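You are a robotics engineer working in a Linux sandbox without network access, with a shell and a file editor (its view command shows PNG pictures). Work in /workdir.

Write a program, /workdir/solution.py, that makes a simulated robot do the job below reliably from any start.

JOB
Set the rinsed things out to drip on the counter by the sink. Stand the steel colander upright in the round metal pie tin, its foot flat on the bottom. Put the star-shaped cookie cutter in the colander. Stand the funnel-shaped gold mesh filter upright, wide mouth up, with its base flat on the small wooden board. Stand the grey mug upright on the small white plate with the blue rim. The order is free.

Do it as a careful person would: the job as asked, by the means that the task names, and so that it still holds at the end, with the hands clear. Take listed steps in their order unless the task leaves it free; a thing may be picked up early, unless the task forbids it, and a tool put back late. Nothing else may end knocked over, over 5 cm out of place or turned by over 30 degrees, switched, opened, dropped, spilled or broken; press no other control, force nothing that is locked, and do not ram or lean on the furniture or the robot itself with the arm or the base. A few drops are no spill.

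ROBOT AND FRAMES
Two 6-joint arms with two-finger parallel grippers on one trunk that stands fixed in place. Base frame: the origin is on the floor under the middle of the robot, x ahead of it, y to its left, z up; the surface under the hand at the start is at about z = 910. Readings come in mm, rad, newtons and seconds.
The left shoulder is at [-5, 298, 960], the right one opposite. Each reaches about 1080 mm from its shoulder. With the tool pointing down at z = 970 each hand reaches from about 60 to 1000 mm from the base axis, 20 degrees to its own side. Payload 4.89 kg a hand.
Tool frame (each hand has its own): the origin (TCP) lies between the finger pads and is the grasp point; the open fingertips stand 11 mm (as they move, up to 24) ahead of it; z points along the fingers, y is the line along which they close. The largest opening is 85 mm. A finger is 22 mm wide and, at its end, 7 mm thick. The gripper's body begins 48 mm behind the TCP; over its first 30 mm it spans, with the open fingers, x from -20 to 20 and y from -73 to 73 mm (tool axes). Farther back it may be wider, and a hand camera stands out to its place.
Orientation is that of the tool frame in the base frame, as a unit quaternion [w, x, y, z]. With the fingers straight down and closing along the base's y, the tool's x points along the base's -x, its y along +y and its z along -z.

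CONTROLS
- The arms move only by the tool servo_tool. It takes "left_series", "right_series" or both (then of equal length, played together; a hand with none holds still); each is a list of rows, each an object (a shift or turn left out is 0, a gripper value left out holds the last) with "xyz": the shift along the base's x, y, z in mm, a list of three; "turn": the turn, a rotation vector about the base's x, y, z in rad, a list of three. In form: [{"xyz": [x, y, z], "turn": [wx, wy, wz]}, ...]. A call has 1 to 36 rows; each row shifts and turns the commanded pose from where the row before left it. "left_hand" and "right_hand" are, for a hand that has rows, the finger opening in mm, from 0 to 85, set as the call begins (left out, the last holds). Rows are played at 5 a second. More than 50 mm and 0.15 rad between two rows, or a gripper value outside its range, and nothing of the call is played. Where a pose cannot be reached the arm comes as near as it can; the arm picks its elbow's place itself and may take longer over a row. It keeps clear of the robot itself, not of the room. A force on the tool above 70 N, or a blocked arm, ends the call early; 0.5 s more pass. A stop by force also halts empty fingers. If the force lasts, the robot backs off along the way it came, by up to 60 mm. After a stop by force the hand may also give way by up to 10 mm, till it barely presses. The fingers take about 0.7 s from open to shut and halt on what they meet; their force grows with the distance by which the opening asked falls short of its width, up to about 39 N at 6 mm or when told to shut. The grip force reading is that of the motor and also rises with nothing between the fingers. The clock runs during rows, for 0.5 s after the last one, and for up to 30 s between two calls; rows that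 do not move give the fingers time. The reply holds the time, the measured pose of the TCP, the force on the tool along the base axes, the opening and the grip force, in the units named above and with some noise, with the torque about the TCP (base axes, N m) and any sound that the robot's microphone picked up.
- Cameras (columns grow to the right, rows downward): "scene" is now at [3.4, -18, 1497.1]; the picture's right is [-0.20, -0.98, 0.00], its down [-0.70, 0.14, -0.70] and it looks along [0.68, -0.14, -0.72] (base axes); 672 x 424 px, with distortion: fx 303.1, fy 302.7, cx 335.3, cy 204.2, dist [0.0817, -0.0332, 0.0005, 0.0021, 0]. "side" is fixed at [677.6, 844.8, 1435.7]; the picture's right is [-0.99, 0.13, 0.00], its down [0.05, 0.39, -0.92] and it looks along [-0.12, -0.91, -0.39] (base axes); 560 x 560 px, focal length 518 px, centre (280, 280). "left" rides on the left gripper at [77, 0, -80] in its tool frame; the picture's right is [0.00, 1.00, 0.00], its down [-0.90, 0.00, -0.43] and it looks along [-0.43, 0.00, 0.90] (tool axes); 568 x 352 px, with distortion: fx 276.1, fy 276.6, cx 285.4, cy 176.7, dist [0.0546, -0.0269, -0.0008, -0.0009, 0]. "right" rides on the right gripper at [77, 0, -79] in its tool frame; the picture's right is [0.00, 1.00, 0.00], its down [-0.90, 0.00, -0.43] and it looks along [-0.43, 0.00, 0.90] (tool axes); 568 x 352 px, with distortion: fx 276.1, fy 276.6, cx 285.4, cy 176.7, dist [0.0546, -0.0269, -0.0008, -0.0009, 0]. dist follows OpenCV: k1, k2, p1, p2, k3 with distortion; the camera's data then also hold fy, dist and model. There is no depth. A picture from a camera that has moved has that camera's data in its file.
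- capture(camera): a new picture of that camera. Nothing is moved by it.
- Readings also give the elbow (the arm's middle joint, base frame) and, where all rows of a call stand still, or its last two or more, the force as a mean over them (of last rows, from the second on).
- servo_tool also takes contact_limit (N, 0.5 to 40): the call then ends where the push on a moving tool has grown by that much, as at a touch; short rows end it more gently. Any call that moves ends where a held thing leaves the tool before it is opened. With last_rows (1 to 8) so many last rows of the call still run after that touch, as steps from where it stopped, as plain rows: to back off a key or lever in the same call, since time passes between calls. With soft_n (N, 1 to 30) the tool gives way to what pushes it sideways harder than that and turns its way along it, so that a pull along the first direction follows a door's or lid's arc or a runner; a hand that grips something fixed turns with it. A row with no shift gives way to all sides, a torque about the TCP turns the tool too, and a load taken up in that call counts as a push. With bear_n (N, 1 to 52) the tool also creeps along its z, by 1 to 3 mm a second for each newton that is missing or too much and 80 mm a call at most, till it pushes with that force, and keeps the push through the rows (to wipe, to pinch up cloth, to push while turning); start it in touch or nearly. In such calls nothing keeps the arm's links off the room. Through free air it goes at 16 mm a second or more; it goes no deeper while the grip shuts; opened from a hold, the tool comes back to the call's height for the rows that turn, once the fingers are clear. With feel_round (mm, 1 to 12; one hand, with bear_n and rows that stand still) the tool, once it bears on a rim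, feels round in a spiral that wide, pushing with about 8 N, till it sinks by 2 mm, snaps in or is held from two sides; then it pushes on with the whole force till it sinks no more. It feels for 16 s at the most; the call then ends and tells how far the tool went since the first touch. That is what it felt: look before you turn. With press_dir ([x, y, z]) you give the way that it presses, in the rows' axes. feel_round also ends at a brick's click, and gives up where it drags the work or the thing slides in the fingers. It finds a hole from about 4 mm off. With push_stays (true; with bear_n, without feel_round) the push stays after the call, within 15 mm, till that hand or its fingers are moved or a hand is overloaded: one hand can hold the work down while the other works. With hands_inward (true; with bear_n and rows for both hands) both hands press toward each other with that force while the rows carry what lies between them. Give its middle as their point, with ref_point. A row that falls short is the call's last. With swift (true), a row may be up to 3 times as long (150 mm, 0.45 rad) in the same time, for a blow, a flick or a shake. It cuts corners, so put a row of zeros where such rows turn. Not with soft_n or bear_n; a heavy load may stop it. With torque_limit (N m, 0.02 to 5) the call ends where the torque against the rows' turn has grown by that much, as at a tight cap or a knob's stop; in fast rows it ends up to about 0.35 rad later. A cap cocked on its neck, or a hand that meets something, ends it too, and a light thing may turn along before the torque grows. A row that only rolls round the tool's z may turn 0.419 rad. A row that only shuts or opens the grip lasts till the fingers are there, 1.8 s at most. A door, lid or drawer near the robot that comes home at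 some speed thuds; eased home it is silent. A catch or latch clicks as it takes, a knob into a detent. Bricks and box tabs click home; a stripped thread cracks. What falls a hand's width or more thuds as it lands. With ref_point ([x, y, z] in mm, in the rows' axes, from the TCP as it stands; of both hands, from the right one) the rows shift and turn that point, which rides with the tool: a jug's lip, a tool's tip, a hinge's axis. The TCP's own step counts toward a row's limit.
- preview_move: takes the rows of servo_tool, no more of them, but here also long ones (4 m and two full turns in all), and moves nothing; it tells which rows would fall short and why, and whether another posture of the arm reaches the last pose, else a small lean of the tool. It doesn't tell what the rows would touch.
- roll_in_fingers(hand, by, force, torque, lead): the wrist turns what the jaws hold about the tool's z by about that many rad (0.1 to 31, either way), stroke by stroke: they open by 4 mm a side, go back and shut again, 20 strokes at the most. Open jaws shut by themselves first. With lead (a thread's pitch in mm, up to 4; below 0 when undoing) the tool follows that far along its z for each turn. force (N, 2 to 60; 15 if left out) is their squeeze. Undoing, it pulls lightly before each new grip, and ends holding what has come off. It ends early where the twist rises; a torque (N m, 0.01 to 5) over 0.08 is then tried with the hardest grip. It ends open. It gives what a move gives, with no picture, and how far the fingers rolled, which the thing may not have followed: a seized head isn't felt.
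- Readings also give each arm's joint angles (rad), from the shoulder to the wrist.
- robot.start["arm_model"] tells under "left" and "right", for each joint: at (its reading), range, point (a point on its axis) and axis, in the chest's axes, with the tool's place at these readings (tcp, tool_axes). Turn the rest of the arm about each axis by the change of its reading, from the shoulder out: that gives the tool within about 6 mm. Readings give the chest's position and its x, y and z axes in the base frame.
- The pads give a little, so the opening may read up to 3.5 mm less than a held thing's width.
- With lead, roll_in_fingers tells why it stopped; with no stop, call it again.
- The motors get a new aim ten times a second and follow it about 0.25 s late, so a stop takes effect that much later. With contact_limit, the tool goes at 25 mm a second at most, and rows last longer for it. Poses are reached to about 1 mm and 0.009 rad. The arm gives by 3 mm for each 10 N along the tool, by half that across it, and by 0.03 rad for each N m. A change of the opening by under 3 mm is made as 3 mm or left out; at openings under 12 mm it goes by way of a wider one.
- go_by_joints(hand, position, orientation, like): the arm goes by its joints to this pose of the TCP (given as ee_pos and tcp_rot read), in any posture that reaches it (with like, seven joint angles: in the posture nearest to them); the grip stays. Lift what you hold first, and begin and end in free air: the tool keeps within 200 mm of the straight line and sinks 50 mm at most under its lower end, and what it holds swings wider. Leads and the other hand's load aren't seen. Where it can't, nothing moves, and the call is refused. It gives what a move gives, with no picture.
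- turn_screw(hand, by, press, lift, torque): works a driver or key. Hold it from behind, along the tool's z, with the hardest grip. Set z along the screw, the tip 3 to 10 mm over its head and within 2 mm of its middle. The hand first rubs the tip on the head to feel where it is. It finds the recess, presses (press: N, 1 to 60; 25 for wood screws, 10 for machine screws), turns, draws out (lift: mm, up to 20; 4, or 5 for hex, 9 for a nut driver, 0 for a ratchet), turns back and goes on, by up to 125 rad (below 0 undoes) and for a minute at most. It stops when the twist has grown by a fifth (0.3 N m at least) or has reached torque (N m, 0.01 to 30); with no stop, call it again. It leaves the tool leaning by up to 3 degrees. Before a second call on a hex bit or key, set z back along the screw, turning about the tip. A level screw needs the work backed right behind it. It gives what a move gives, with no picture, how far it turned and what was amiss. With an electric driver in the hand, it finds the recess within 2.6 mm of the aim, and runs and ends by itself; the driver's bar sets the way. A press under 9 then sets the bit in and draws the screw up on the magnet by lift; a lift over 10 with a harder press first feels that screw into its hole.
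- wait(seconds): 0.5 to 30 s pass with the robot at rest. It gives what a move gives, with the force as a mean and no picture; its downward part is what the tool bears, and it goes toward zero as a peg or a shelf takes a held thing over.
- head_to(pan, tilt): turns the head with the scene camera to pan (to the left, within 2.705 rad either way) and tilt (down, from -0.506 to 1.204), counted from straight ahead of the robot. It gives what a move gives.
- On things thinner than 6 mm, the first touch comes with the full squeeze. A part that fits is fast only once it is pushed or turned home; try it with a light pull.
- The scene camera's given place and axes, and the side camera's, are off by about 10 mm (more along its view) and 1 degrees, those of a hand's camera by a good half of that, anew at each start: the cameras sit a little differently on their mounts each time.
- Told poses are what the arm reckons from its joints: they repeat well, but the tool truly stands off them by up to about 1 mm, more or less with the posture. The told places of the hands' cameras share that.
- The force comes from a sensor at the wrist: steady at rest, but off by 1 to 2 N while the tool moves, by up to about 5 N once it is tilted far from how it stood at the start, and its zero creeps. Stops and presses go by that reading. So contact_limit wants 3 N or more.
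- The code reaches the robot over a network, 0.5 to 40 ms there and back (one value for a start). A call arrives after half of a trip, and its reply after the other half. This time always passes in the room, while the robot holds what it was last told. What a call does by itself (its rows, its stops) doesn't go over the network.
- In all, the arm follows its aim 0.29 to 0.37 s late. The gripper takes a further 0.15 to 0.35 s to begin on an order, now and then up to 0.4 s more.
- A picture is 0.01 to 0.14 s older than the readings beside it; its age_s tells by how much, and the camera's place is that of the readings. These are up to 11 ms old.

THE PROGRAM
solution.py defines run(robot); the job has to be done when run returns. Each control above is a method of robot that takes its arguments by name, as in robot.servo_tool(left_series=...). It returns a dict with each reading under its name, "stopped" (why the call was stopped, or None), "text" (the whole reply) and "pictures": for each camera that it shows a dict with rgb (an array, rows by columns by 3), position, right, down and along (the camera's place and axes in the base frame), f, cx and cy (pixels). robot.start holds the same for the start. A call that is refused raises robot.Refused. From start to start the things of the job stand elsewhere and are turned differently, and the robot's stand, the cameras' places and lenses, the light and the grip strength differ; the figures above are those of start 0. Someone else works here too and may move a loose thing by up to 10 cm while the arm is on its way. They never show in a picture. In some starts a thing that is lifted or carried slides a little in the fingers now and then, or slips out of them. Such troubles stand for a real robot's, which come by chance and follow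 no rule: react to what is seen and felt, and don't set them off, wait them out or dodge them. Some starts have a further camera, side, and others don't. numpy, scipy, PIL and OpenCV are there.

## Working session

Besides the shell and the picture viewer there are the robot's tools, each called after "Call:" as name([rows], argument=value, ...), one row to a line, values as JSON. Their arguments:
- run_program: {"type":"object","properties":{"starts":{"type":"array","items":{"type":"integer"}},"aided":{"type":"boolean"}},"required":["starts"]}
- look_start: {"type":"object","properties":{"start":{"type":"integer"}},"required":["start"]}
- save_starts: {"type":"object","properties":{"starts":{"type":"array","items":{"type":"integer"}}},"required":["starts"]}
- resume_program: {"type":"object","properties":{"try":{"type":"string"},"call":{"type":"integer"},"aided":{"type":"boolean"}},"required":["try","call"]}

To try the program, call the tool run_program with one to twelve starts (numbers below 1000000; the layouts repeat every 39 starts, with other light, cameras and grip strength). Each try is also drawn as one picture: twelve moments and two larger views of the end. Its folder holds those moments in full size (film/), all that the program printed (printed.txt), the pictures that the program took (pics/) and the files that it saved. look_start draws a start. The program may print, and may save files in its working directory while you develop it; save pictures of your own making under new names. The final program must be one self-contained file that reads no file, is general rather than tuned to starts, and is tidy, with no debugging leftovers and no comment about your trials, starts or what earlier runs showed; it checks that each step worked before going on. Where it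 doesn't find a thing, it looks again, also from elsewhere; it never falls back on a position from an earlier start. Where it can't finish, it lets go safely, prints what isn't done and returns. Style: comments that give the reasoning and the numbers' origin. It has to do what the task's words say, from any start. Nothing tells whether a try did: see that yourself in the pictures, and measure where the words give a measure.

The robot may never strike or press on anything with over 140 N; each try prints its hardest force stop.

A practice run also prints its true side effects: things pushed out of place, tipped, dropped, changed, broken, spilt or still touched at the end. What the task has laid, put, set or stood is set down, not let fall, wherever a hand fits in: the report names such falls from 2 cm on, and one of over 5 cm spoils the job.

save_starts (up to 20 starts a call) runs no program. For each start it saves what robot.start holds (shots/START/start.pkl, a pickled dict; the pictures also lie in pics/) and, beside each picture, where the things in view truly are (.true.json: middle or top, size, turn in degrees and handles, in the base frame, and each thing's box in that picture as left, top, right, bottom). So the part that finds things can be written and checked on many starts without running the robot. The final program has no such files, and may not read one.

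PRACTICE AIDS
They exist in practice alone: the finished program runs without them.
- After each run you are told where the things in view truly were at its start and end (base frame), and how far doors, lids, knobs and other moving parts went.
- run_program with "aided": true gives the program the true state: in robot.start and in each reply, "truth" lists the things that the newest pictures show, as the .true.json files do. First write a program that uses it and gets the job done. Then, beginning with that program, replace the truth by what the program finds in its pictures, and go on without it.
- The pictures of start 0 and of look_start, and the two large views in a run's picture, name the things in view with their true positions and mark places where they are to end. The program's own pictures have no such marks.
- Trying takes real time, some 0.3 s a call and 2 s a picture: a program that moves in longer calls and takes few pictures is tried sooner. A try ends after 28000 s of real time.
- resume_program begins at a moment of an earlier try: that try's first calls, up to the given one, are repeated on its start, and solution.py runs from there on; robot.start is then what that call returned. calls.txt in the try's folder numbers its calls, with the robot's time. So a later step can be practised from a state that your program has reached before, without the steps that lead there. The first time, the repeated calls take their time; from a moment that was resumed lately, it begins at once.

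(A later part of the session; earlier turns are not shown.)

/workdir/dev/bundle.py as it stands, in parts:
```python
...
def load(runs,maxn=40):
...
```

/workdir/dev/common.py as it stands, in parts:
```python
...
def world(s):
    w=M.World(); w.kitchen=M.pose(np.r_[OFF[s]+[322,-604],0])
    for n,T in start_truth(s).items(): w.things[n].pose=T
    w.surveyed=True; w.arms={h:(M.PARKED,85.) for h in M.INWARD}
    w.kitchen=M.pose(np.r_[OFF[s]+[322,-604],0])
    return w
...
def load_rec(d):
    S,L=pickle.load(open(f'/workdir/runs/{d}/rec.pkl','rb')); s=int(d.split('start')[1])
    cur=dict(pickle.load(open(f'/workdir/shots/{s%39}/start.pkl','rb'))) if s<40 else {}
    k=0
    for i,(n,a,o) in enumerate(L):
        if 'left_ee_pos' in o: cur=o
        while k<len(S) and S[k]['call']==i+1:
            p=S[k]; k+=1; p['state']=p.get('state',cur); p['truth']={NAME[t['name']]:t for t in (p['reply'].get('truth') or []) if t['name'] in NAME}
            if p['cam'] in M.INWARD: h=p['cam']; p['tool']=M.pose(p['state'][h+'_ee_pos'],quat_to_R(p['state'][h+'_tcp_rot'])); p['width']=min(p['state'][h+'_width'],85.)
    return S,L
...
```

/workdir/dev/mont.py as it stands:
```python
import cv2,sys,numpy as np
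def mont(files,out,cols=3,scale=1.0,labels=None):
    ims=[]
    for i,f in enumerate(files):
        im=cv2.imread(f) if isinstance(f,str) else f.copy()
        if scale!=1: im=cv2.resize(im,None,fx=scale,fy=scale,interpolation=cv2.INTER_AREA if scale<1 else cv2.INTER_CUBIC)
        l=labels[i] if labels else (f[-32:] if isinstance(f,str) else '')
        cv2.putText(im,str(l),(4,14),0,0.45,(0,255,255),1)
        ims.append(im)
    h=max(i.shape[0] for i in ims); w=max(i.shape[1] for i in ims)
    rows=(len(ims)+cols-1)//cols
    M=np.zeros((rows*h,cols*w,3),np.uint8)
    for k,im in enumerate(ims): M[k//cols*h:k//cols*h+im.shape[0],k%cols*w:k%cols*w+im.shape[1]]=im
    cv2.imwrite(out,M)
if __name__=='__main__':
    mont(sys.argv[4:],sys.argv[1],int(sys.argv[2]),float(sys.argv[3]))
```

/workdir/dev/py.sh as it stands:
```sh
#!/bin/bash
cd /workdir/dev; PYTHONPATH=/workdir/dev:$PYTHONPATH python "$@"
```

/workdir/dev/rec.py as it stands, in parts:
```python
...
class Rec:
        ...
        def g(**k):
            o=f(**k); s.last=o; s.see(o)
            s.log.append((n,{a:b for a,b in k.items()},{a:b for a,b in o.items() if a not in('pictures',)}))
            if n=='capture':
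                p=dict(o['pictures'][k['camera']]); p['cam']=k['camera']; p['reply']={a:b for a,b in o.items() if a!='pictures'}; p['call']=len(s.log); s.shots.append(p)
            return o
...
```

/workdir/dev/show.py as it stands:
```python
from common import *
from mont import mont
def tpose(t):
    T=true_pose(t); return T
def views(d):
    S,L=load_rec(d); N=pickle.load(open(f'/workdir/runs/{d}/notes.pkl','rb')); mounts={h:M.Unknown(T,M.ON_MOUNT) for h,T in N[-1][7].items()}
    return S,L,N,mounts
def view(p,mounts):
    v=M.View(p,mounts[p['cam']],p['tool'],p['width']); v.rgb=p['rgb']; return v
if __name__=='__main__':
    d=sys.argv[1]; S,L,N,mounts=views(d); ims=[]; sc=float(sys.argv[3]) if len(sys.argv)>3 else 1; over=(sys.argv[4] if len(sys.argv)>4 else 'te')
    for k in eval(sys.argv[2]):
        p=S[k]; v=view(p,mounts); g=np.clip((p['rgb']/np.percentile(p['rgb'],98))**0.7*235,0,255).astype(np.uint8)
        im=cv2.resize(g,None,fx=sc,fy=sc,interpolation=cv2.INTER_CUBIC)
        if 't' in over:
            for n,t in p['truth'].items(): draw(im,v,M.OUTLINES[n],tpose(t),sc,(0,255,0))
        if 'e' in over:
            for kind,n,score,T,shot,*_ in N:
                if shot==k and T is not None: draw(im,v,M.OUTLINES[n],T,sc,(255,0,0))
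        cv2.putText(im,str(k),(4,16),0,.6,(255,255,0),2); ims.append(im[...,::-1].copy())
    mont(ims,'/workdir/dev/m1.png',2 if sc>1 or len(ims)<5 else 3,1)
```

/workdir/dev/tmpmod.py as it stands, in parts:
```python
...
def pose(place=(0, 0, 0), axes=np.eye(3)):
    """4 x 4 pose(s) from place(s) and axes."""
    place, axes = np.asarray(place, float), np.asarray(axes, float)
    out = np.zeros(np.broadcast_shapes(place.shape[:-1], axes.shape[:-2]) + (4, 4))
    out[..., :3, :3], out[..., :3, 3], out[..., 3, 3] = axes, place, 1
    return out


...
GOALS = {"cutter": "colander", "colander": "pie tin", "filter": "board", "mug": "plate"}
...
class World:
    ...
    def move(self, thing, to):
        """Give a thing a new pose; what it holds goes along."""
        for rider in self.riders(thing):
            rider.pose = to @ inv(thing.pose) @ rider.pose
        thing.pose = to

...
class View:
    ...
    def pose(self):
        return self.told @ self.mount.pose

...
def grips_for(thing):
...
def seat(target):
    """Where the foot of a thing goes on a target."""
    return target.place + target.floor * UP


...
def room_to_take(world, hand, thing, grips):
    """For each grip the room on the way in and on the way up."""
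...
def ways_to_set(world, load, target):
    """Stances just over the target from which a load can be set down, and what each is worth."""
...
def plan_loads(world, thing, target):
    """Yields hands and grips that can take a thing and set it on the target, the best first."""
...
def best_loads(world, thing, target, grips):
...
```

```bash
cd /workdir/dev; cat > /tmp/e.py <<'EOF'
s=open('common.py').read()
s=s.replace("""    cur=dict(pickle.load(open(f'/workdir/shots/{s%39}/start.pkl','rb'))) if s<40 else {}
""","""    cur=dict(pickle.load(open(f'/workdir/shots/{s%39}/start.pkl','rb'))) if s<40 else next(o for n,a,o in L if 'left_ee_pos' in o)
""")
open('common.py','w').write(s)
EOF
python /tmp/e.py; cat tr.sh low.sh ed.py; bash tr.sh 017_start49 95 140 230; cat ../runs/017_start49/printed.txt
```

```text
#!/bin/bash
# tr.sh run from_call to_call
awk -v a=$2 -v b=$3 '{n=substr($1,2)+0; if(n>=a&&n<=b)print}' /workdir/runs/$1/trace.txt | sed -E "s/\{'(left|right)_hand': [0-9.]+\}//; s/\{'contact_limit': ([0-9.]+)\}/c\1/; s/stopped in row ([0-9]+).*changed.*/TOUCH r\1/; s/, / /g; s/ lean 0.0//; s/ tilt 0//; s/  +/ /g" | grep -v -E "w8[45]" | cut -c1-${4:-200}
#!/bin/bash
# low.sh 'NNN_*' : notes with low scores
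for d in /workdir/runs/$1; do awk -v d=$(basename $d) '($3=="confirm"&&$(NF>0)!=""){s=($4=="pie")?$6:$5; if(s<0.95)print d,$0} ($3=="load"){if($5<1.25&&$4!="cutter")print d,$0} ($3=="find"){s=($4=="pie")?$6:$5; if(s<1.12)print d,$0}' $d/trace.txt; done | sed -E 's/, / /g; s/ lean 0.0//; s/ tilt 0//; s/ at \[[^]]*\]//' | cut -c1-130
def sub(f,a,b,n=1):
    f='/workdir/dev/parts/'+f+'.py'; s=open(f).read(); assert a in s,(f,a); open(f,'w').write(s.replace(a,b) if n==0 else s.replace(a,b,n))
def cut(f,a,b,new):
    f='/workdir/dev/parts/'+f+'.py'; s=open(f).read(); i=s.index(a); j=s.index(b,i+1) if b else len(s); open(f,'w').write(s[:i]+new+s[j:])
#95 p38 confirm filter 1.83 at [769.1 -340.7 921.6] yaw -0 err [1.1 0.3 -0.9] true yaw 141
#96 t168.5 r n4 -> [659.7 -320.3 1091.2] F[2.0 2.0 -1.8] w30.1 
#97 t171.8 r n13 -> [304.8 -344.0 1119.0] F[0.5 -0.6 0.7] w30.1 
#98 t175.7 l n16 -> [800.2 208.8 1056.1] F[0.2 1.1 2.0] w34.3 
#99 p39 confirm mug 1.50 at [851.2 221.3 921.0] yaw 111 err [0.6 -0.3 -0.5] true yaw 110
#100 t178.6 l n8 c4.0 -> [828.1 192.5 1022.2] F[0.2 0.5 2.1] w34.3 
#101 p40 confirm mug 1.51 at [851.6 221.3 921.1] yaw 112 err [0.6 -0.4 -0.4] true yaw 110
#102 t180.1 l n1 -> [828.0 192.7 1021.7] F[-0.3 0.7 1.6] w8.0 
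#103 p41 load mug 1.85 at [853.8 219.9 921.6] yaw 111 lean 0.9 err [1.5 -1.2 -0.1] true yaw 108
#104 t181.9 l n5 -> [829.7 191.8 1043.5] F[-0.3 0.6 -1.5] w8.0 
#105 p42 load mug 2.07 at [854.8 220.1 943.4] yaw 112 lean 0.1 err [1.7 -0.6 -0.1] true yaw 108 tilt 1
#106 t184.2 l n7 -> [801.3 106.7 1045.3] F[0.6 1.1 1.8] w3.8 
#107 p43 load mug 1.53 at [833.2 120.3 926.9] yaw 98 lean 4.5 err [-1.8 -1.6 -0.1] true yaw 86 tilt 4
#108 t186.0 l n5 -> [799.7 104.9 1062.0] F[-0.7 0.8 -1.8] w4.5 
#109 p44 load mug 1.64 at [822.4 115.2 939.6] yaw 94 lean 9.1 err [-1.0 -0.8 1.5] true yaw 85 tilt 10
#110 t188.0 l n7 -> [799.2 101.2 1063.4] F[0.2 0.6 1.7] w0.0 stopped in row 7 (left hand): the held thing left the tool; the commanded pose is now the measured one 
#111 t189.5 l n1 -> [799.2 101.2 1063.3] F[0.2 0.0 1.7] w33.9 
#112 t192.3 l n8 c8.0 -> [771.3 112.9 1099.2] F[0.3 0.3 1.5] w33.9 
#121 p47 askew mug 1.27 at [838.8 117.9 944.9] yaw 10 lean 66.8 err [25.6 -17.6 -1.9] true yaw 136 tilt 66
#121 p47 handle mug 1.13 at [838.8 117.9 944.9] yaw 122 lean 66.8 err [-1.3 -2.6 2.3] true yaw 136 tilt 66
#121 p47 handle mug 1.13 at [838.8 117.9 944.9] yaw 122 lean 66.8 err [-1.3 -2.6 2.3] true yaw 136 tilt 66
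#121 p47 find plate 2.02 at [812.1 33.8 910.4] yaw -0 err [1.1 -1.2 0.9] true yaw -11
#124 p48 confirm cutter 2.13 at [425.6 -459.5 938.0] yaw 41 err [-2.4 -1.5 2.0] true yaw 41
#126 p49 confirm pie tin 2.02 at [427.2 -460.6 910.5] yaw -0 err [-0.8 -1.6 0.5] true yaw 174
#126 p49 confirm colander 2.50 at [425.9 -458.2 914.5] yaw 98 err [-0.1 0.8 1.0] true yaw -83
#129 p50 confirm board 1.96 at [768.6 -339.4 909.5] yaw 90 err [-1.4 1.6 -0.5] true yaw -90
#129 p50 confirm filter 1.59 at [767.4 -340.6 921.8] yaw -0 err [-0.6 0.4 -0.7] true yaw 141
#133 p51 confirm cutter 1.80 at [425.9 -458.7 938.0] yaw 41 err [-2.1 -0.7 2.0] true yaw 41
#135 p52 confirm pie tin 1.89 at [428.4 -460.5 910.5] yaw -0 err [0.4 -1.5 0.5] true yaw 174
#135 p52 confirm colander 2.32 at [426.2 -458.0 914.7] yaw 98 err [0.2 1.0 1.2] true yaw -83
#138 p53 confirm board 2.08 at [769.2 -339.9 909.3] yaw 90 err [-0.8 1.1 -0.7] true yaw -90
#138 p53 confirm filter 1.50 at [767.7 -339.8 921.9] yaw -0 err [-0.3 1.2 -0.6] true yaw 141
what the left hand held has slipped out; looking again
no hand has room to take the mug to the plate; it has to wait
no hand has room to take the mug to the plate; it has to wait
no hand has room to take the mug to the plate; it has to wait
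no hand has room to take the mug to the plate; it has to wait
not done: the mug is not known to be on the plate
```

```bash
cd /workdir/dev; ./py.sh show.py 017_start49 "[41,42,43,44,45,47]" 1 x; ./py.sh t_x.py 017_start49 133 mug; cat ../runs/017_start49/calls.txt | sed -n 100,112p | cut -c1-200
```

```text
[[  0.5   0.8   0.4]
 [838.8 117.9 944.9]] {'colander': [426.0, -458.0], 'pie tin': [427.0, -461.0], 'cutter': [426.0, -460.0], 'filter': [767.0, -341.0], 'board': [769.0, -339.0], 'mug': [839.0, 118.0], 'plate': [812.0, 34.0]} [ 320.8 -604.1]
left 477 -inf -27.7 63.0 F13:b69:-28 F11:b66:-27 F0:b53:-18 | F11:b66:-63 F13:b70:-27 F10:b69:-2 | up F9:b52:28 F11:b81:42 F1:b66:61 | set 19.3
left 476 -63.2 -27.7 63.0 F13:b69:-28 F11:b66:-27 F10:b68:-4 | F11:b66:-63 F13:b70:-27 F10:b69:-2 | up F9:b37:36 F11:b81:42 F1:b66:61 | set 25.0
left 181 -57.8 -57.8 54.0 F11:b82:-58 F9:b29:-5 mug:b43:6 | F11:b83:-56 F9:b28:-5 mug:b42:34 | up F1:b66:2 F2:b66:26 F9:b36:58 | set 25.0
left 247 -58.9 -56.9 26.0 F9:b67:-57 F11:b78:-39 F0:b29:-22 | F9:b71:-57 F11:b79:-29 F0:b29:-17 | up F1:b66:-1 F2:b66:26 F9:b12:50 | set 25.0
left 246 -59.9 -58.5 26.0 F0:b53:-58 F9:b67:-57 F11:b78:-39 | F9:b71:-57 F0:b53:-53 F11:b79:-29 | up F1:b66:-1 F2:b66:26 F9:b52:47 | set 25.0
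left 159 -60.0 -47.8 63.0 F11:b83:-48 mug:b43:6 F9:b29:7 | F11:b64:-45 F9:b28:14 F13:b41:30 | up F1:b66:10 F2:b66:40 F9:b38:56 | set 25.0
right 0 -inf -inf 44.0 F14:b0:-21 plate:b29:35 colander:b62:38 | F14:b0:-3 colander:b62:42 F1:b63:50 | up F1:b66:-67 F2:b66:-40 F9:b28:37 | set -inf
right 1 -inf -inf 44.0 F14:b20:-21 F16:b52:-7 plate:b47:35 | F14:b20:-3 F16:b53:5 colander:b62:42 | up F1:b66:-67 F2:b66:-40 F9:b53:35 | set -inf
right 2 -inf -inf 36.0 F14:b0:-18 plate:b29:29 colander:b62:32 | F14:b0:3 F1:b63:33 colander:b62:35 | up F1:b66:-48 F2:b66:-21 F9:b26:44 | set -inf
right 3 -inf -inf 36.0 F14:b20:-18 F16:b53:7 plate:b47:29 | F14:b20:3 F16:b53:28 F1:b63:33 | up F1:b66:-48 F2:b66:-21 F9:b53:38 | set -inf
right 4 -inf -inf 31.0 F14:b0:-14 colander:b62:28 plate:b28:28 | F14:b0:8 F1:b63:26 colander:b62:32 | up F1:b66:-33 F2:b66:-6 F9:b26:46 | set 0.2
right 5 -inf -inf 31.0 F14:b20:-14 F16:b53:23 colander:b62:28 | F14:b20:8 F1:b63:26 colander:b62:32 | up F1:b66:-33 F2:b66:-6 F9:b53:41 | set -inf
100 178.6 s servo_tool
101 178.6 s capture
102 180.1 s servo_tool
103 180.2 s capture
104 181.9 s servo_tool
105 182.0 s capture
106 184.2 s servo_tool
107 184.2 s capture
108 186.0 s servo_tool
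109 186.0 s capture
110 188.0 s servo_tool
111 189.5 s servo_tool
112 192.3 s servo_tool
```

View /workdir/dev/m1.png

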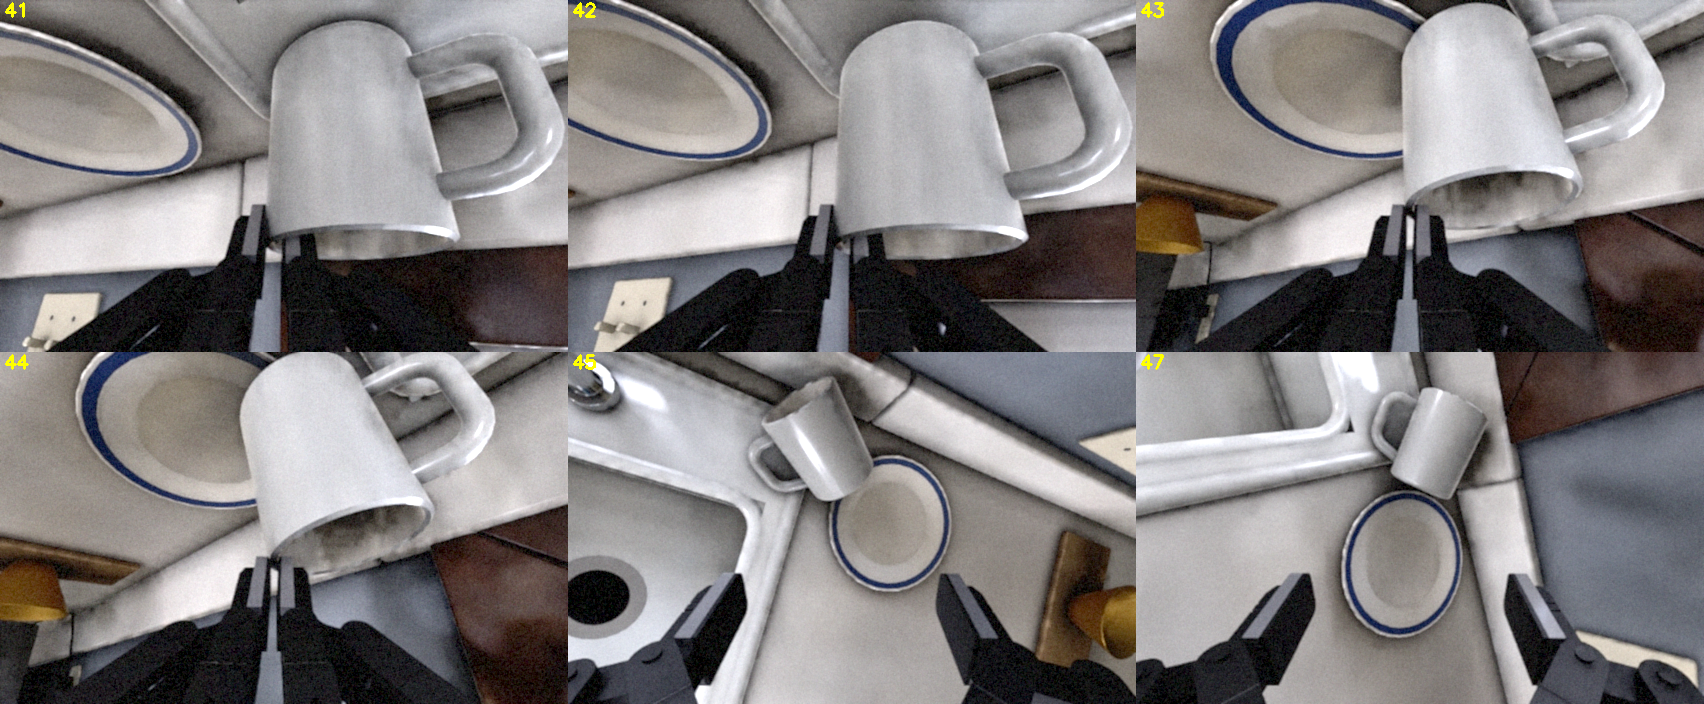

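```bash
cd /workdir/dev; cat t_slide.py; ls ../runs | sed 's/_start.*//' | uniq -c | tr '\n' ' '; echo; grep -l "left the tool" ../runs/*/trace.txt | tr '\n' ' '; echo; ./py.sh t_slide.py 2>&1 | tail -60
```

```text
from show import *
from scipy.spatial.transform import Rotation as Rot
for d in sorted(glob.glob('/workdir/runs/'+sys.argv[1]),key=lambda d:int(d.split('start')[1])):
    d=os.path.basename(d); S,L=load_rec(d); cur={}
    for i,(n,a,o) in enumerate(L):
        if n!='capture':
            st=o; 
            for h in M.INWARD:
                if h+'_hand' in a and a[h+'_hand']>1: cur.pop(h,None)
                if a.get(h+'_hand')==0: cur[h]=None
            if o['stopped'] and 'changed by as much' not in o['stopped']: print('  ',d,i+1,o['stopped'][:200])
            continue
        h=a['camera']
        if h not in cur: continue
        T=M.pose(st[h+'_ee_pos'],quat_to_R(st[h+'_tcp_rot'])); tr={NAME[t['name']]:t for t in o['truth'] if t['name'] in NAME and NAME[t['name']] in M.GOALS}
        if not tr: continue
        if cur[h] is None:
            w=st[h+'_width']; nm='cutter' if w>30 else min((k for k in tr if k!='cutter'),key=lambda k:np.linalg.norm(np.array(tr[k]['centre'])-T[:3,3]))
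            cur[h]=(nm,M.apply(M.inv(T),np.array([tr[nm]['centre']]))[0],w,tr[nm]['yaw']); continue
        nm,c0,w0,_=cur[h]
        if nm not in tr: print('  ',d,i+1,nm,'out of view'); continue
        t=tr[nm]; c=M.apply(M.inv(T),np.array([t['centre']]))[0]
        if np.linalg.norm(c-c0)>3.5: print(d,f'#{i+1}',nm,'tool-frame shift',c-c0,'world',T[:3,:3]@(c-c0),'tilt',t['tilt'],'foot',t['foot_top_z'][0],'w',w0,'->',st[h+'_width'],'F',st[h+'_finger_force'],'tq',np.round(st[h+'_wrist_torque'],2).tolist())
      1 003       1 004       1 006      11 007       1 008       1 009       6 010       8 011      12 012      11 013       8 014       4 015       6 016      12 017 
../runs/010_start1/trace.txt ../runs/011_start4/trace.txt ../runs/012_start19/trace.txt ../runs/012_start23/trace.txt ../runs/012_start7/trace.txt ../runs/012_start9/trace.txt ../runs/016_start33/trace.txt ../runs/016_start37/trace.txt ../runs/017_start40/trace.txt ../runs/017_start46/trace.txt ../runs/017_start49/trace.txt 
Traceback (most recent call last):
  File "/workdir/dev/t_slide.py", line 3, in <module>
    for d in sorted(glob.glob('/workdir/runs/'+sys.argv[1]),key=lambda d:int(d.split('start')[1])):
                                               ~~~~~~~~^^^
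IndexError: list index out of range
```

```bash
cd /workdir/dev; ./py.sh t_slide.py '01[0-37]_*' 2>&1 | sed -E 's/ F .*//; s/tool-frame shift//; s/  +/ /g; s/; the commanded.*//' | awk '{k=$1" "$3; c[k]++; if(c[k]<=2 || /left the tool/) print}' | cut -c1-150
```

```text
010_start1 #48 colander [ 0.7 5. 10.7] world [ -1.3 -0.2 -11.8] tilt 3 foot 930.0 w 6.4 -> 6.0
010_start1 #51 colander [ 0.8 5.2 10.8] world [ -0.5 -0.7 -12. ] tilt 1 foot 920.0 w 6.4 -> 6.4
 010_start1 108 stopped in row 1 (left hand): the held thing left the tool
010_start4 #48 colander [ 9.6 -18. 28.2] world [-11.4 0.4 -32.9] tilt 10 foot 892.0 w 6.4 -> 6.1
010_start4 #51 colander [ 4.4 -11.9 23.6] world [ -4.9 0.8 -26.3] tilt 6 foot 898.0 w 6.4 -> 6.1
010_start4 #68 filter [1.6 2.1 4.7] world [ 0.9 0.8 -5.3] tilt 2 foot 927.0 w 4.8 -> 3.8
010_start4 #72 filter [1.7 1. 3.2] world [ 0.6 -0.3 -3.7] tilt 1 foot 921.0 w 4.8 -> 3.8
011_start4 #89 colander [1.9 2. 3.3] world [-2.1 0.4 -3.8] tilt 4 foot 903.0 w 6.1 -> 6.1
 011_start4 125 stopped in row 9 (right hand): the held thing left the tool
010_start7 #96 mug [-1.4 1.2 6.1] world [ 4.2 -2.9 -3.8] tilt 4 foot 935.0 w 8.5 -> 7.6
010_start7 #100 mug [-1.4 0.4 6.1] world [ 3.5 -3.2 -4.1] tilt 0 foot 917.0 w 8.5 -> 7.6
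 012_start7 27 stopped in row 6 (right hand): the held thing left the tool
012_start7 #28 cutter [-21.5 -17.4 55.1] world [ 15.9 -11.8 -58.4] tilt 0 foot 910.0 w 52.4 -> 29.5
012_start7 #97 filter [ 2.4 -0.2 3.8] world [ 3. 2.3 -2.5] tilt 3 foot 923.0 w 6.5 -> 5.9
012_start7 #99 filter [ 2.7 -0.6 3.4] world [ 2.6 2.6 -2.4] tilt 1 foot 930.0 w 6.5 -> 5.9
 011_start7 122 stopped in row 3 (right hand): the arm was blocked (forearm on something outside)
 011_start7 123 stopped in row 6 (right hand): the arm was blocked (forearm on something outside)
 012_start9 26 stopped in row 8 (right hand): the held thing left the tool
012_start9 #27 cutter [-1.5 18.6 79.3] world [ -3.3 -42.7 -69.3] tilt 0 foot 910.0 w 52.9 -> 12.9
011_start9 #205 colander [3.9 0.5 1.8] world [-3.2 -2.2 -1.8] tilt 5 foot 964.0 w 6.4 -> 6.4
011_start9 #207 colander [3.2 0.3 2.2] world [-2.3 -2. -2.4] tilt 2 foot 972.0 w 6.4 -> 6.4
012_start14 #65 colander [ 3.3 -0.1 2.1] world [-1.8 -2.7 -2.2] tilt 0 foot 973.0 w 6.0 -> 5.7
012_start17 #109 mug [ 4.7 -0.7 4.9] world [ 0.5 -0.7 -6.8] tilt 1 foot 917.0 w 7.9 -> 6.1
 012_start19 37 stopped in row 16 (right hand): the held thing left the tool
012_start19 #38 cutter [-0.8 -2.4 22.9] world [ 1.4 -5.6 -22.3] tilt 0 foot 932.0 w 51.5 -> 35.9
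012_start19 #51 colander [4.1 1. 0.8] world [-2.8 -3.1 -1.1] tilt 5 foot 925.0 w 6.5 -> 6.0
012_start19 #53 colander [3.9 0.7 0.3] world [-2.5 -2.9 -0.8] tilt 0 foot 940.0 w 6.5 -> 6.0
 012_start21 91 stopped in row 8 (right hand): the arm was blocked (arm near the robot's body)
 012_start23 111 stopped in row 6 (left hand): the held thing left the tool
 017_start40 37 stopped in row 5 (right hand): the held thing left the tool
 017_start46 46 stopped in row 3 (right hand): the held thing left the tool
017_start46 #81 colander [1.2 0.5 3.8] world [-1.1 -0.4 -3.8] tilt 1 foot 935.0 w 5.2 -> 5.9
017_start46 #83 colander [0.9 1. 4.1] world [-0.8 -0.2 -4.3] tilt 0 foot 972.0 w 5.2 -> 5.9
017_start46 #129 mug [10. -5.5 14.8] world [ 0.3 -6. -17.7] tilt 7 foot 920.0 w 8.5 -> 4.8
017_start46 #131 mug [10.4 -5.9 15.9] world [ 0. -4.2 -19.5] tilt 2 foot 940.0 w 8.5 -> 4.8
017_start49 #107 mug [ 8.5 -0.5 19.2] world [ 4.1 -4.2 -20.1] tilt 4 foot 921.0 w 8.0 -> 3.8
017_start49 #109 mug [ 13.7 -10.3 27. ] world [ -1.4 -9.9 -30.4] tilt 10 foot 924.0 w 8.0 -> 4.5
 017_start49 110 stopped in row 7 (left hand): the held thing left the tool
```

```bash
cd /workdir/dev; bash tr.sh 017_start46 120 142 170; echo; bash tr.sh 012_start23 104 118 170; echo;  bash tr.sh 011_start4 118 128 170; echo; bash tr.sh 010_start1 102 112 170; echo;  bash tr.sh 017_start40 32 39 170; bash tr.sh 017_start46 42 48 170
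```

```text
#120 t222.5 r n5 -> [530.6 -690.2 1105.2] F[1.3 -0.3 0.2] w34.0 
#121 t227.5 r n22 -> [538.3 -113.6 1161.7] F[0.0 -1.0 -0.1] w34.0 
#122 t230.1 r n10 -> [816.1 -126.7 1057.2] F[0.3 -0.5 -0.3] w34.0 
#123 p49 confirm mug 1.83 at [863.9 -104.2 920.7] yaw -180 err [0.2 -0.3 -0.8] true yaw -180
#124 t232.9 r n8 c4.0 -> [846.1 -135.8 1020.6] F[0.0 -0.3 0.1] w34.0 
#125 p50 confirm mug 1.87 at [864.8 -104.1 920.4] yaw -180 err [1.1 -0.1 -1.1] true yaw -180
#126 t234.2 r n1 -> [846.1 -135.8 1020.5] F[0.2 -0.1 0.5] w8.5 
#127 p51 load mug 2.73 at [864.6 -104.0 920.8] yaw -179 lean 0.5 err [0.4 -0.4 -0.9] true yaw -179
#128 t235.9 r n5 -> [847.3 -135.6 1041.3] F[-0.1 -0.3 -0.6] w4.8 
#129 p52 load mug 2.41 at [866.1 -114.4 924.7] yaw -177 lean 6.9 err [0.6 0.1 -0.3] true yaw -176 tilt 7
#130 t238.0 r n6 -> [847.0 -138.5 1056.8] F[-0.3 -0.3 -4.0] w4.8 
#131 p53 load mug 2.83 at [864.4 -106.4 942.2] yaw -179 lean 1.7 err [0.3 -0.5 -0.1] true yaw -178 tilt 2
#132 t240.1 r n6 -> [822.2 -210.8 1057.6] F[1.1 -0.7 -3.9] w4.8 
#133 p54 load mug 2.86 at [848.8 -182.0 943.8] yaw 167 lean 0.5 err [-0.1 -0.4 -0.6] true yaw 167 tilt 1
#134 t242.0 r n6 -> [800.4 -277.5 1058.6] F[0.4 -0.1 -2.6] w4.8 
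#135 p55 load mug 2.87 at [834.5 -256.0 945.4] yaw 151 lean 0.3 err [0.3 -0.2 -1.0] true yaw 151 tilt 1
#136 t244.0 r n6 -> [782.1 -342.8 1061.4] F[1.5 -0.9 -1.6] w4.8 
#137 p56 load mug 2.66 at [820.4 -330.8 947.7] yaw 137 lean 0.4 err [0.1 0.1 -0.8] true yaw 137 tilt 1
#137 p56 confirm plate 1.97 at [820.8 -331.8 909.9] yaw -0 err [0.8 -0.8 0.4] true yaw 77
#138 t245.4 r n3 c4.0 -> [782.0 -343.7 1061.3] F[1.5 -0.4 -1.9] w4.8 
#139 t247.1 r n5 c4.0 -> [781.3 -344.0 1038.7] F[1.2 -0.8 -1.9] w4.8 
#140 t249.7 r n16 c4.0 -> [781.5 -343.9 1030.7] F[1.1 -1.2 -1.1] w4.8 TOUCH r10
#141 p57 load mug 2.90 at [820.7 -331.4 917.5] yaw 137 lean 0.3 err [0.0 0.2 -0.0] true yaw 137
#141 p57 touch mug -0.00 at [820.7 -331.4 917.5] yaw 137 lean 0.3 err [0.0 0.2 -0.0] true yaw 137
#141 p57 confirm plate 2.13 at [820.3 -331.6 910.2] yaw -0 err [0.3 -0.6 0.7] true yaw 77
#142 t251.0 r n1 -> [781.5 -343.9 1030.8] F[1.6 -1.6 0.8] w34.0 

#104 p41 confirm mug 1.52 at [863.6 189.5 921.7] yaw 111 err [-0.2 -0.1 0.2] true yaw 110
#105 t179.9 l n1 -> [859.3 152.1 1027.0] F[0.0 2.0 0.5] w5.5 
#106 p42 load mug 2.70 at [862.3 189.5 922.2] yaw 114 lean 0.5 err [-0.3 -0.7 0.8] true yaw 112
#107 t181.7 l n5 -> [859.7 153.2 1047.8] F[-0.1 0.8 -3.1] w5.5 
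#108 p43 load mug 2.74 at [863.5 187.3 941.0] yaw 114 lean 1.5 err [0.2 -0.6 -0.0] true yaw 112 tilt 1
#109 t183.1 l n3 -> [861.5 150.9 1053.6] F[-0.3 0.7 -3.0] w5.5 
#110 p44 load mug 2.70 at [864.5 186.8 947.3] yaw 115 lean 0.8 err [0.2 -0.8 0.5] true yaw 112 tilt 1
#111 t185.1 l n8 -> [848.2 61.4 1054.3] F[-0.2 1.7 0.3] w0.0 stopped in row 6 (left hand): the held thing left the tool; the commanded pose is now the measured one 
#112 t186.6 l n1 -> [848.2 61.4 1054.3] F[-0.2 1.5 0.3] w33.9 
#113 t189.2 l n8 c8.0 -> [816.3 56.5 1080.6] F[-0.1 0.8 0.0] w33.9 
#116 p45 find mug 1.27 at [860.8 157.8 920.9] yaw 0 err [26.5 -13.2 -0.6] true yaw 113 tilt 3
#116 p45 handle mug 0.27 at [860.8 157.8 920.9] yaw 114 err [0.2 3.9 -0.6] true yaw 113 tilt 3
#116 p45 handle mug 0.27 at [860.8 157.8 920.9] yaw 114 err [0.2 3.9 -0.6] true yaw 113 tilt 3
#118 p46 find plate 1.91 at [832.7 -32.0 910.3] yaw 0 err [0.7 -0.0 0.8] true yaw -118

#118 p46 confirm mug 1.25 at [849.6 149.3 920.5] yaw 110 err [-0.8 -0.1 -1.0] true yaw 110
#119 t213.9 r n8 c4.0 -> [831.1 117.5 1023.0] F[0.5 0.1 -1.1] w34.6 
#120 p47 confirm mug 1.10 at [848.7 149.5 920.2] yaw 112 err [-2.2 -0.1 -1.3] true yaw 110
#121 t215.4 r n1 -> [831.1 117.7 1023.6] F[0.6 0.3 -0.6] w7.7 
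#122 p48 load mug 1.32 at [849.2 149.3 917.5] yaw 113 lean 1.0 err [0.2 -1.2 -3.9] true yaw 112 tilt 1
#123 t217.2 r n5 -> [831.6 119.4 1044.4] F[1.0 0.0 -4.6] w7.7 
#124 p49 load mug 1.24 at [848.5 148.2 937.7] yaw 113 lean 0.8 err [-0.3 -1.1 -3.0] true yaw 112 tilt 1
#125 t219.7 r n9 -> [724.1 37.9 1055.5] F[0.7 0.7 -1.7] w0.0 stopped in row 9 (right hand): the held thing left the tool; the commanded pose is now the measured one 
#126 t221.2 r n1 -> [724.2 37.9 1055.5] F[0.9 0.3 -1.3] w33.9 
#127 t223.9 r n8 c8.0 -> [693.6 46.9 1086.3] F[1.1 -0.2 -1.4] w33.9 

#102 t186.8 l n6 -> [532.6 -28.2 1017.1] F[0.4 -0.4 -0.4] w76.4 
#103 p36 confirm cutter 1.00 at [523.1 -36.8 943.1] yaw 20 lean 0.2 err [1.1 -0.8 11.1] true yaw 163
#104 t188.3 l n4 c4.0 -> [539.6 -32.9 1017.5] F[-0.1 -0.7 -0.3] w76.4 
#105 t191.2 l n9 c4.0 -> [527.3 -32.6 969.2] F[0.2 -0.5 -0.2] w76.4 
#106 p37 confirm cutter 0.97 at [519.6 -37.8 943.0] yaw 21 lean 0.2 err [-2.5 -1.8 11.0] true yaw 163
#107 t192.5 l n3 c4.0 -> [523.2 -33.2 969.2] F[0.2 -0.9 -0.2] w76.4 
#108 t194.0 l n1 -> [523.0 -32.8 968.1] F[0.2 -0.1 0.8] w8.0 stopped in row 1 (left hand): the held thing left the tool; the commanded pose is now the measured one 
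#110 t195.7 l n5 -> [522.8 -33.1 988.3] F[0.3 -0.4 -0.8] w7.6 
#112 t199.0 l n13 -> [523.5 -29.4 988.3] F[-0.1 -0.7 -0.1] w7.6 

#32 t64.9 r n8 -> [568.3 -123.9 1088.7] F[0.5 -0.2 0.2] w51.2 
#33 p14 load cutter 1.00 at [573.6 -122.5 1062.8] yaw 24 lean 0.1 err [1.6 -1.5 -0.2] true yaw 170 tilt 8
#34 t67.2 r n8 -> [518.0 -28.5 1088.6] F[0.5 -0.5 0.0] w50.9 
#35 p15 load cutter 1.00 at [523.5 -27.1 1062.8] yaw 24 lean 0.4 err [1.4 -1.1 -0.2] true yaw 171 tilt 11
#35 p15 confirm colander 2.34 at [523.6 -29.0 909.7] yaw 6 err [0.6 -2.0 0.2] true yaw -175
#36 t68.5 r n3 c4.0 -> [518.2 -30.0 1088.7] F[0.3 0.0 0.2] w50.9 
#37 t70.3 r n17 c4.0 -> [518.3 -29.9 1061.0] F[-0.2 0.2 0.1] w27.2 stopped in row 5 (right hand): the held thing left the tool; the commanded pose is now the measured one
#38 t72.2 r n1 -> [518.3 -30.0 1060.9] F[-0.2 0.3 0.3] w76.5 
#39 t75.1 r n9 c8.0 -> [506.9 -23.7 1109.0] F[0.4 0.0 0.0] w76.5 
#42 t89.4 r n6 -> [505.5 -529.4 1094.3] F[1.9 -0.3 1.9] w52.2 
#43 p18 load cutter 1.00 at [501.5 -536.9 1067.1] yaw 68 lean 0.1 err [3.5 2.1 0.1] true yaw -150 tilt 6
#44 t91.3 r n6 -> [469.8 -460.5 1092.1] F[1.3 -0.8 1.6] w52.2 
#45 p19 load cutter 1.00 at [464.1 -466.9 1065.0] yaw 55 lean 0.4 err [4.2 1.1 1.0] true yaw -162 tilt 6
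#45 p19 confirm colander 2.36 at [464.3 -466.0 910.5] yaw 172 err [0.3 -0.0 1.0] true yaw 171
#46 t92.5 r n3 c4.0 -> [469.5 -459.2 1092.2] F[1.6 -0.5 2.2] w41.1 stopped in row 3 (right hand): the held thing left the tool; the commanded pose is now the measured one
#47 t94.3 r n1 -> [469.3 -459.1 1092.3] F[1.3 -0.4 2.0] w76.2 
#48 t97.2 r n9 c8.0 -> [476.1 -435.1 1136.2] F[1.2 -0.4 1.5] w76.2 
```

```bash
cd /workdir/runs; for d in 013_* 017_*; do echo -n "$d: "; awk '/load cutter/{t=0; if($(NF-1)=="tilt")t=$NF; printf "%s(%s) ", t, w} /^#[0-9]+ t/{for(i=1;i<=NF;i++) if($i ~ /^w[0-9]/) w=substr($i,2); if(/left the tool/) printf "SLIP "}' $d/trace.txt; echo; done | cut -c1-200
```

```text
013_start24: 0(52.3) 0(52.3) 0(52.3) 0(52.3) 0(52.3) 0(52.3) 0(52.3) 0(52.3) 0(52.3) 
013_start25: 0(51.9) 0(51.9) 0(51.9) 0(51.9) 0(51.9) 1(51.9) 0(51.9) 0(51.9) 0(51.9) 
013_start26: 0(51.7) 0(51.7) 0(51.7) 0(51.7) 0(51.7) 1(51.7) 0(51.7) 0(51.7) 
013_start27: 0(52.4) 0(52.4) 0(52.4) 0(52.4) 0(52.4) 0(52.4) 0(52.4) 0(52.4) 0(52.4) 0(52.4) 
013_start29: 0(51.5) 0(51.5) 0(51.5) 1(51.5) 0(51.5) 0(51.5) 0(51.5) 0(51.5) 1(51.5) 0(51.5) 
013_start30: 0(52.4) 0(52.4) 0(52.4) 0(52.4) 0(52.4) 0(52.4) 0(52.4) 0(52.4) 1(52.4) 0(52.4) 
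013_start31: 0(51.9) 0(51.9) 0(51.9) 1(51.9) 0(51.9) 0(51.9) 1(51.9) 
013_start32: 0(51.7) 0(51.7) 0(51.7) 0(51.7) 0(51.7) 0(51.7) 0(51.7) 0(51.7) 
013_start33: 0(52.2) 1(51.4) 1(51.4) 1(51.4) 1(51.4) 1(51.4) 1(51.4) 1(51.4) 
013_start34: 0(51.6) 0(51.6) 0(51.6) 0(51.6) 0(51.6) 0(51.6) 0(51.6) 0(51.6) 
013_start35: 0(51.7) 0(51.7) 0(51.7) 0(51.7) 1(51.7) 1(51.7) 0(51.7) 1(51.7) 1(51.7) 
017_start38: 0(51.5) 0(51.5) 0(51.5) 0(51.5) 0(51.5) 0(51.5) 0(51.5) 0(51.5) 
017_start39: 0(52.5) 0(52.5) 0(52.5) 0(52.5) 1(52.5) 0(52.5) 0(52.5) 1(52.5) 0(52.5) 
017_start40: 0(51.5) 0(51.5) 5(51.5) 4(51.5) 8(51.2) 11(50.9) SLIP 0(51.5) 0(51.5) 0(51.5) 3(51.5) 
017_start41: 0(51.6) 0(51.6) 0(51.6) 1(51.6) 0(51.6) 0(51.6) 0(51.6) 0(51.6) 1(51.6) 0(51.6) 
017_start43: 0(51.7) 0(51.7) 0(51.7) 0(51.7) 0(51.7) 0(51.7) 1(51.7) 0(51.7) 3(51.7) 
017_start44: 0(52.9) 0(52.9) 0(52.9) 0(52.9) 0(52.9) 0(52.9) 0(52.9) 0(52.9) 0(52.9) 0(52.4) 0(52.4) 0(52.4) 0(52.4) 0(52.4) 
017_start45: 0(52.0) 0(52.0) 0(52.0) 0(52.0) 0(52.0) 0(52.0) 0(52.0) 0(52.0) 
017_start46: 0(52.5) 0(52.5) 0(52.5) 0(52.5) 0(52.5) 1(52.5) 0(52.5) 0(52.5) 6(52.2) 6(52.2) SLIP 0(51.4) 0(51.4) 0(51.4) 0(51.4) 
017_start47: 0(52.4) 0(52.4) 1(52.4) 1(52.4) 1(52.4) 0(52.4) 0(52.4) 0(52.4) 
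017_start48: 0(52.4) 0(52.4) 1(52.4) 0(52.4) 0(52.4) 1(52.4) 0(52.4) 0(52.4) 
017_start49: 0(51.4) 0(51.4) 0(51.4) 0(51.4) 3(51.4) 3(51.4) 3(51.4) 3(51.1) SLIP 
017_start50: 0(52.4) 0(52.4) 0(52.4) 0(52.4) 0(52.4) 0(52.4) 0(52.4) 1(52.4) 0(52.4) 0(52.4) 0(52.4) 
```

```bash
cd /workdir/dev; cat t_plan.py; cat x5.py; cat > /tmp/sl.py <<'EOF'
from common import *
for s in range(39):
    if s==3: continue
    w=world(s); out=[]
    for nm in ('cutter','colander','filter','mug'):
        th,tg=w.things[nm],w.things[M.GOALS[nm]]
        if nm in('mug','filter'):
            ld=next(M.plan_loads(w,th,tg),None); sl=lambda g: round(np.degrees(np.sqrt(g.awkward/10)))
            G=M.grips_for(th); best=None
            for a in sorted({sl(g) for g in G}):
                l2=next(M.best_loads(w,th,tg,[g for g in G if sl(g)==a]),None)
                if l2: best=(a,round(float(M.room_to_take(w,l2.hand,th,[l2.grip])[0])),round(float(M.ways_to_set(w,l2,tg)[1].max()))); break
            out.append(f'{nm} {sl(ld.grip) if ld else None} ({round(float(M.room_to_take(w,ld.hand,th,[ld.grip])[0]))},{round(float(M.ways_to_set(w,ld,tg)[1].max()))}) least {best}')
        w.move(th,M.pose(M.seat(tg),th.pose[:3,:3]))
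    print(s,' | '.join(out),flush=True)
EOF
cp /tmp/sl.py t_sl.py; timeout 570 ./py.sh t_sl.py
```

```text
from common import *
def perturb(w,rng):
    n=rng.choice(list(w.things)); t=w.things[n]; P=t.pose.copy()
    for _ in range(200):
        t.pose=M.shifted(P,100*M.level(rng.uniform(0,7))); pts=M.apply(t.pose,t.balls[0]); k=w.in_kitchen(pts)
        if t.place[2]>915 and not w.over(M.SINK,t.place,-t.foot): continue
        if t.place[2]<915 and w.over(M.SINK,pts).any(): continue
        if k[:,0].min()<20 or k[:,1].min()<0 or w.over(M.BASINS,pts).any(): continue
        if min(M.box_gap(w.kitchen@f,h,r,pts).min() for f,h,r in M.FURNITURE)<12: continue
        if min(min(o.gap(pts).min(),t.gap(M.apply(o.pose,o.balls[0])).min(),np.linalg.norm(o.place-t.place)-max(o.radius,t.radius)) for o in w.known() if o is not t)<15: continue
        return n
    t.pose=P; return None
if __name__=='__main__':
  for s in eval(sys.argv[1]):
    if s%39==3: continue
    w=world(s%39); out=[]; t0=time.time()
    if s>=39: out.append(str(perturb(w,np.random.default_rng(s))))
    todo=list(M.GOALS.items())*2; done=set()
    for a,b in todo:
        if a in done: continue
        th,tg=w.things[a],w.things[b]; t1=time.time(); k=0
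        for ld in M.plan_loads(w,th,tg):
            hand,g=ld.hand,ld.grip; T=th.pose@g.tool; k+=1
            try:
                for o in M.INWARD:
                    if o!=hand and w.arms[o][0] is not M.PARKED: M.plan_swing(w,o,M.PARKED,85.); w.arms[o]=(M.PARKED,85.)
                p1=M.plan_swing(w,hand,M.joints_for(hand,M.backed(T,g.way_in)),g.opening)
                p2=M.plan_delivery(w,ld,tg,th.stance+[0,0,M.lift_for(th),0]); hv=p2[-1]
            except M.Trouble as x: out.append('(noway)'); continue
            w.move(th,M.pose(M.seat(tg),M.yawed(hv[3]))); w.arms[hand]=(M.joints_for(hand,M.backed(th.pose@g.tool,g.way_in)),g.opening)
            out.append(f"{a[:3]} o{g.opening:.0f} {hand[0]} t{180-np.degrees(M.lean(T)):.0f} s{len(p1)-1} z{','.join(str(int(z-910)) for z in p2[:,2])} y{np.degrees(hv[3]-p2[0,3]):.0f} {time.time()-t1:.0f}s"); done.add(a); break
        else: out.append(f'{a[:3]} NONE {time.time()-t1:.0f}s')
    for h in M.INWARD:
        try: M.plan_swing(w,h,M.PARKED,85.)
        except M.Trouble: out.append('NOPARK')
    print(s,'' if len(done)==4 else 'FAIL',' | '.join(out),flush=True)

# ======== practice harness: leave things askew
import hashlib
def spoil(self,rng,mode=None):
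    th,tg,ld,rig=self.thing,self.target,self.load,self.rig
    path=plan_delivery(self.world,ld,tg,th.stance)
    legs=[np.linspace(a,b,int(np.linalg.norm((b-a)[:3])/3)+2) for a,b in zip(path,path[1:])]
    tumble=rng.random()<{'cutter':.35,'colander':.1,'filter':.45,'mug':.35}[th.name]
    if mode: tumble=mode=='tumble'
    ref=tg
    if th.name=='cutter' and rng.random()<.6:
        o=min((self.world.things[n] for n in('pie tin','board')),key=lambda o:o.gap(np.vstack(legs)[:,:3]*[1,1,0]+[0,0,920]).min())
        if o.gap(np.vstack(legs)[:,:3]*[1,1,0]+[0,0,920]).min()<5: ref=o
    d={'cutter':rng.uniform(40,125),'colander':rng.uniform(25,150),'mug':rng.uniform(22,105),'filter':0}[th.name]
    e=rng.uniform(-10,12)
    if ref.name=='pie tin' and th.name=='cutter': d=rng.uniform(60,120)
    if tumble: ref=tg; d={'cutter':330,'colander':250,'mug':150,'filter':170}[th.name]
    def there(s):
        if ref.name=='board' and not tumble: return (np.abs((s[:3]-ref.place)@ref.pose[:3,:2])-Board.HALF[:2]).max()<e
        return np.linalg.norm((s[:3]-ref.place)[:2])<d
    cutp=[path[0]]
    for leg in legs:
        hit=[s for s in leg if there(s)]
        cutp.append(hit[0] if hit else leg[-1])
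        if hit: break
    for s in stretches(cutp): self.shift(s,STEADY)
    tilt=0
    if tumble:
        best=None
        for tl in ({'cutter':[rng.uniform(60,95),55],'colander':[40,30],'mug':[62,50],'filter':[48,38]}[th.name]):
          for way in rng.permutation(np.arange(0,360,30)):
            T=[pose(th.place+np.array([0,0,th.foot*np.sin(rad(tl))*k*0.6]),turn(rad(tl)*k*level(rad(way)))@th.pose[:3,:3])@inv(ld.in_hand) for k in np.linspace(0,1,7)]
            r=least_room(self.world,ld.hand,np.array(T+[backed(T[-1],ld.grip.way_in)]),ld.grip.opening,load=ld,at=['x']).min()
            top=th.place+120*turn(rad(tl)*level(rad(way)))@UP*[1,1,0]
            ok=self.world.over((60,WALL-20,0,700),top) and min(o.gap((top*[1,1,0]+[0,0,925])[None])[0] for o in self.world.known() if o is not th)>35
            if r>6 and ok and best is None: best=T; tilt=tl
        if best:
            for T in best[1:]: rig.glide(ld.hand,T,STEADY)
    print(f'harness: {th.name} ref {ref.name} d {d:.0f} e {e:.0f} tilt {tilt:.0f} z {th.place[2]:.0f}')
    rig.open_to(ld.hand,ld.grip.opening); rig.robot.wait(seconds=1.5)
    raise Slipped('dropped')
_set=Errand.set_on_target; spoilt=set(); _rng=[]
def set2(e):
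    if e.thing.name in spoilt or e.thing.name not in SPOIL: return _set(e)
    spoilt.add(e.thing.name); spoil(e,_rng[0])
Errand.set_on_target=set2
_work=Job.work
def work(self):
    spoilt.clear(); _rng[:]=[np.random.default_rng(int(abs(np.sum(self.rig.reply['left_ee_pos']))*10))]
    _work(self)
Job.work=work
SPOIL=('cutter','colander','filter','mug')
0 filter 20 (25,25) least (0, 26, 9) | mug 52 (13,25) least (41, 5, 15)
1 filter 42 (23,24) least (32, 24, 13) | mug 47 (15,25) least (35, 16, 17)
2 filter 32 (24,24) least (20, 5, 24) | mug 41 (15,25) least (35, 16, 22)
4 filter 42 (23,25) least (32, 24, 17) | mug 47 (15,25) least (47, 15, 25)
5 filter 20 (25,25) least (0, 26, 24) | mug 52 (14,25) least (35, 16, 0)
6 filter 20 (25,25) least (0, 26, 3) | mug 41 (15,24) least (35, 6, 20)
7 filter 20 (25,22) least (0, 5, 4) | mug 41 (15,23) least (35, 16, 21)
8 filter 20 (25,25) least (0, 17, 22) | mug 41 (15,23) least (35, 14, 18)
9 filter 20 (25,25) least (0, 26, 12) | mug 47 (15,25) least (35, 11, 10)
10 filter 20 (25,25) least (0, 26, 3) | mug 41 (15,23) least (35, 13, 12)
11 filter 32 (24,25) least (20, 25, 7) | mug 41 (15,23) least (35, 10, 11)
12 filter 0 (26,25) least (0, 26, 25) | mug 41 (15,25) least (35, 16, 22)
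13 filter 32 (24,23) least (32, 24, 23) | mug 41 (15,25) least (35, 16, 13)
14 filter 20 (25,25) least (0, 26, 6) | mug 41 (15,25) least (35, 16, 7)
15 filter 42 (23,25) least (20, 25, 5) | mug 41 (15,25) least (35, 16, 7)
16 filter 20 (25,25) least (0, 5, 11) | mug 41 (15,25) least (35, 16, 15)
17 filter 20 (24,23) least (20, 24, 23) | mug 47 (15,25) least (41, 15, 6)
18 filter 32 (23,23) least (32, 23, 23) | mug 41 (15,23) least (35, 16, 11)
19 filter 42 (23,25) least (32, 24, 20) | mug 47 (14,23) least (35, 15, 2)
20 filter 0 (26,25) least (0, 26, 25) | mug 41 (15,25) least (35, 15, 10)
21 filter 32 (24,23) least (20, 21, 21) | mug 41 (15,23) least (35, 16, 6)
22 filter 20 (25,21) least (0, 26, 13) | mug 47 (15,25) least (35, 16, 13)
23 filter 20 (23,24) least (20, 23, 24) | mug 52 (14,25) least (41, 8, 18)
24 filter 20 (25,25) least (0, 26, 9) | mug 41 (15,25) least (35, 16, 22)
25 filter 20 (25,22) least (20, 25, 22) | mug 47 (15,23) least (35, 8, 7)
26 filter 20 (25,25) least (0, 26, 5) | mug 41 (15,23) least (41, 15, 23)
27 filter 32 (24,25) least (32, 24, 25) | mug 52 (14,25) least (41, 15, 9)
28 filter 32 (24,22) least (0, 26, 5) | mug 41 (15,23) least (35, 16, 21)
29 filter 0 (26,25) least (0, 26, 25) | mug 41 (15,25) least (35, 16, 21)
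30 filter 0 (26,25) least (0, 26, 25) | mug 47 (15,25) least (35, 7, 4)
31 filter 20 (25,24) least (20, 25, 24) | mug 47 (15,25) least (35, 14, 8)
32 filter 20 (25,21) least (0, 15, 21) | mug 47 (15,25) least (41, 14, 1)
33 filter 42 (23,25) least (20, 25, 16) | mug 47 (15,25) least (41, 14, 21)
34 filter 20 (25,25) least (0, 26, 11) | mug 41 (15,25) least (35, 14, 20)
35 filter 20 (25,25) least (0, 26, 15) | mug 52 (14,25) least (41, 15, 2)
36 filter 20 (25,21) least (20, 25, 21) | mug 41 (15,23) least (35, 16, 21)
37 filter 42 (23,25) least (20, 25, 5) | mug 35 (16,25) least (25, 8, 19)
38 filter 42 (23,25) least (32, 24, 17) | mug 35 (16,25) least (25, 14, 22)
```

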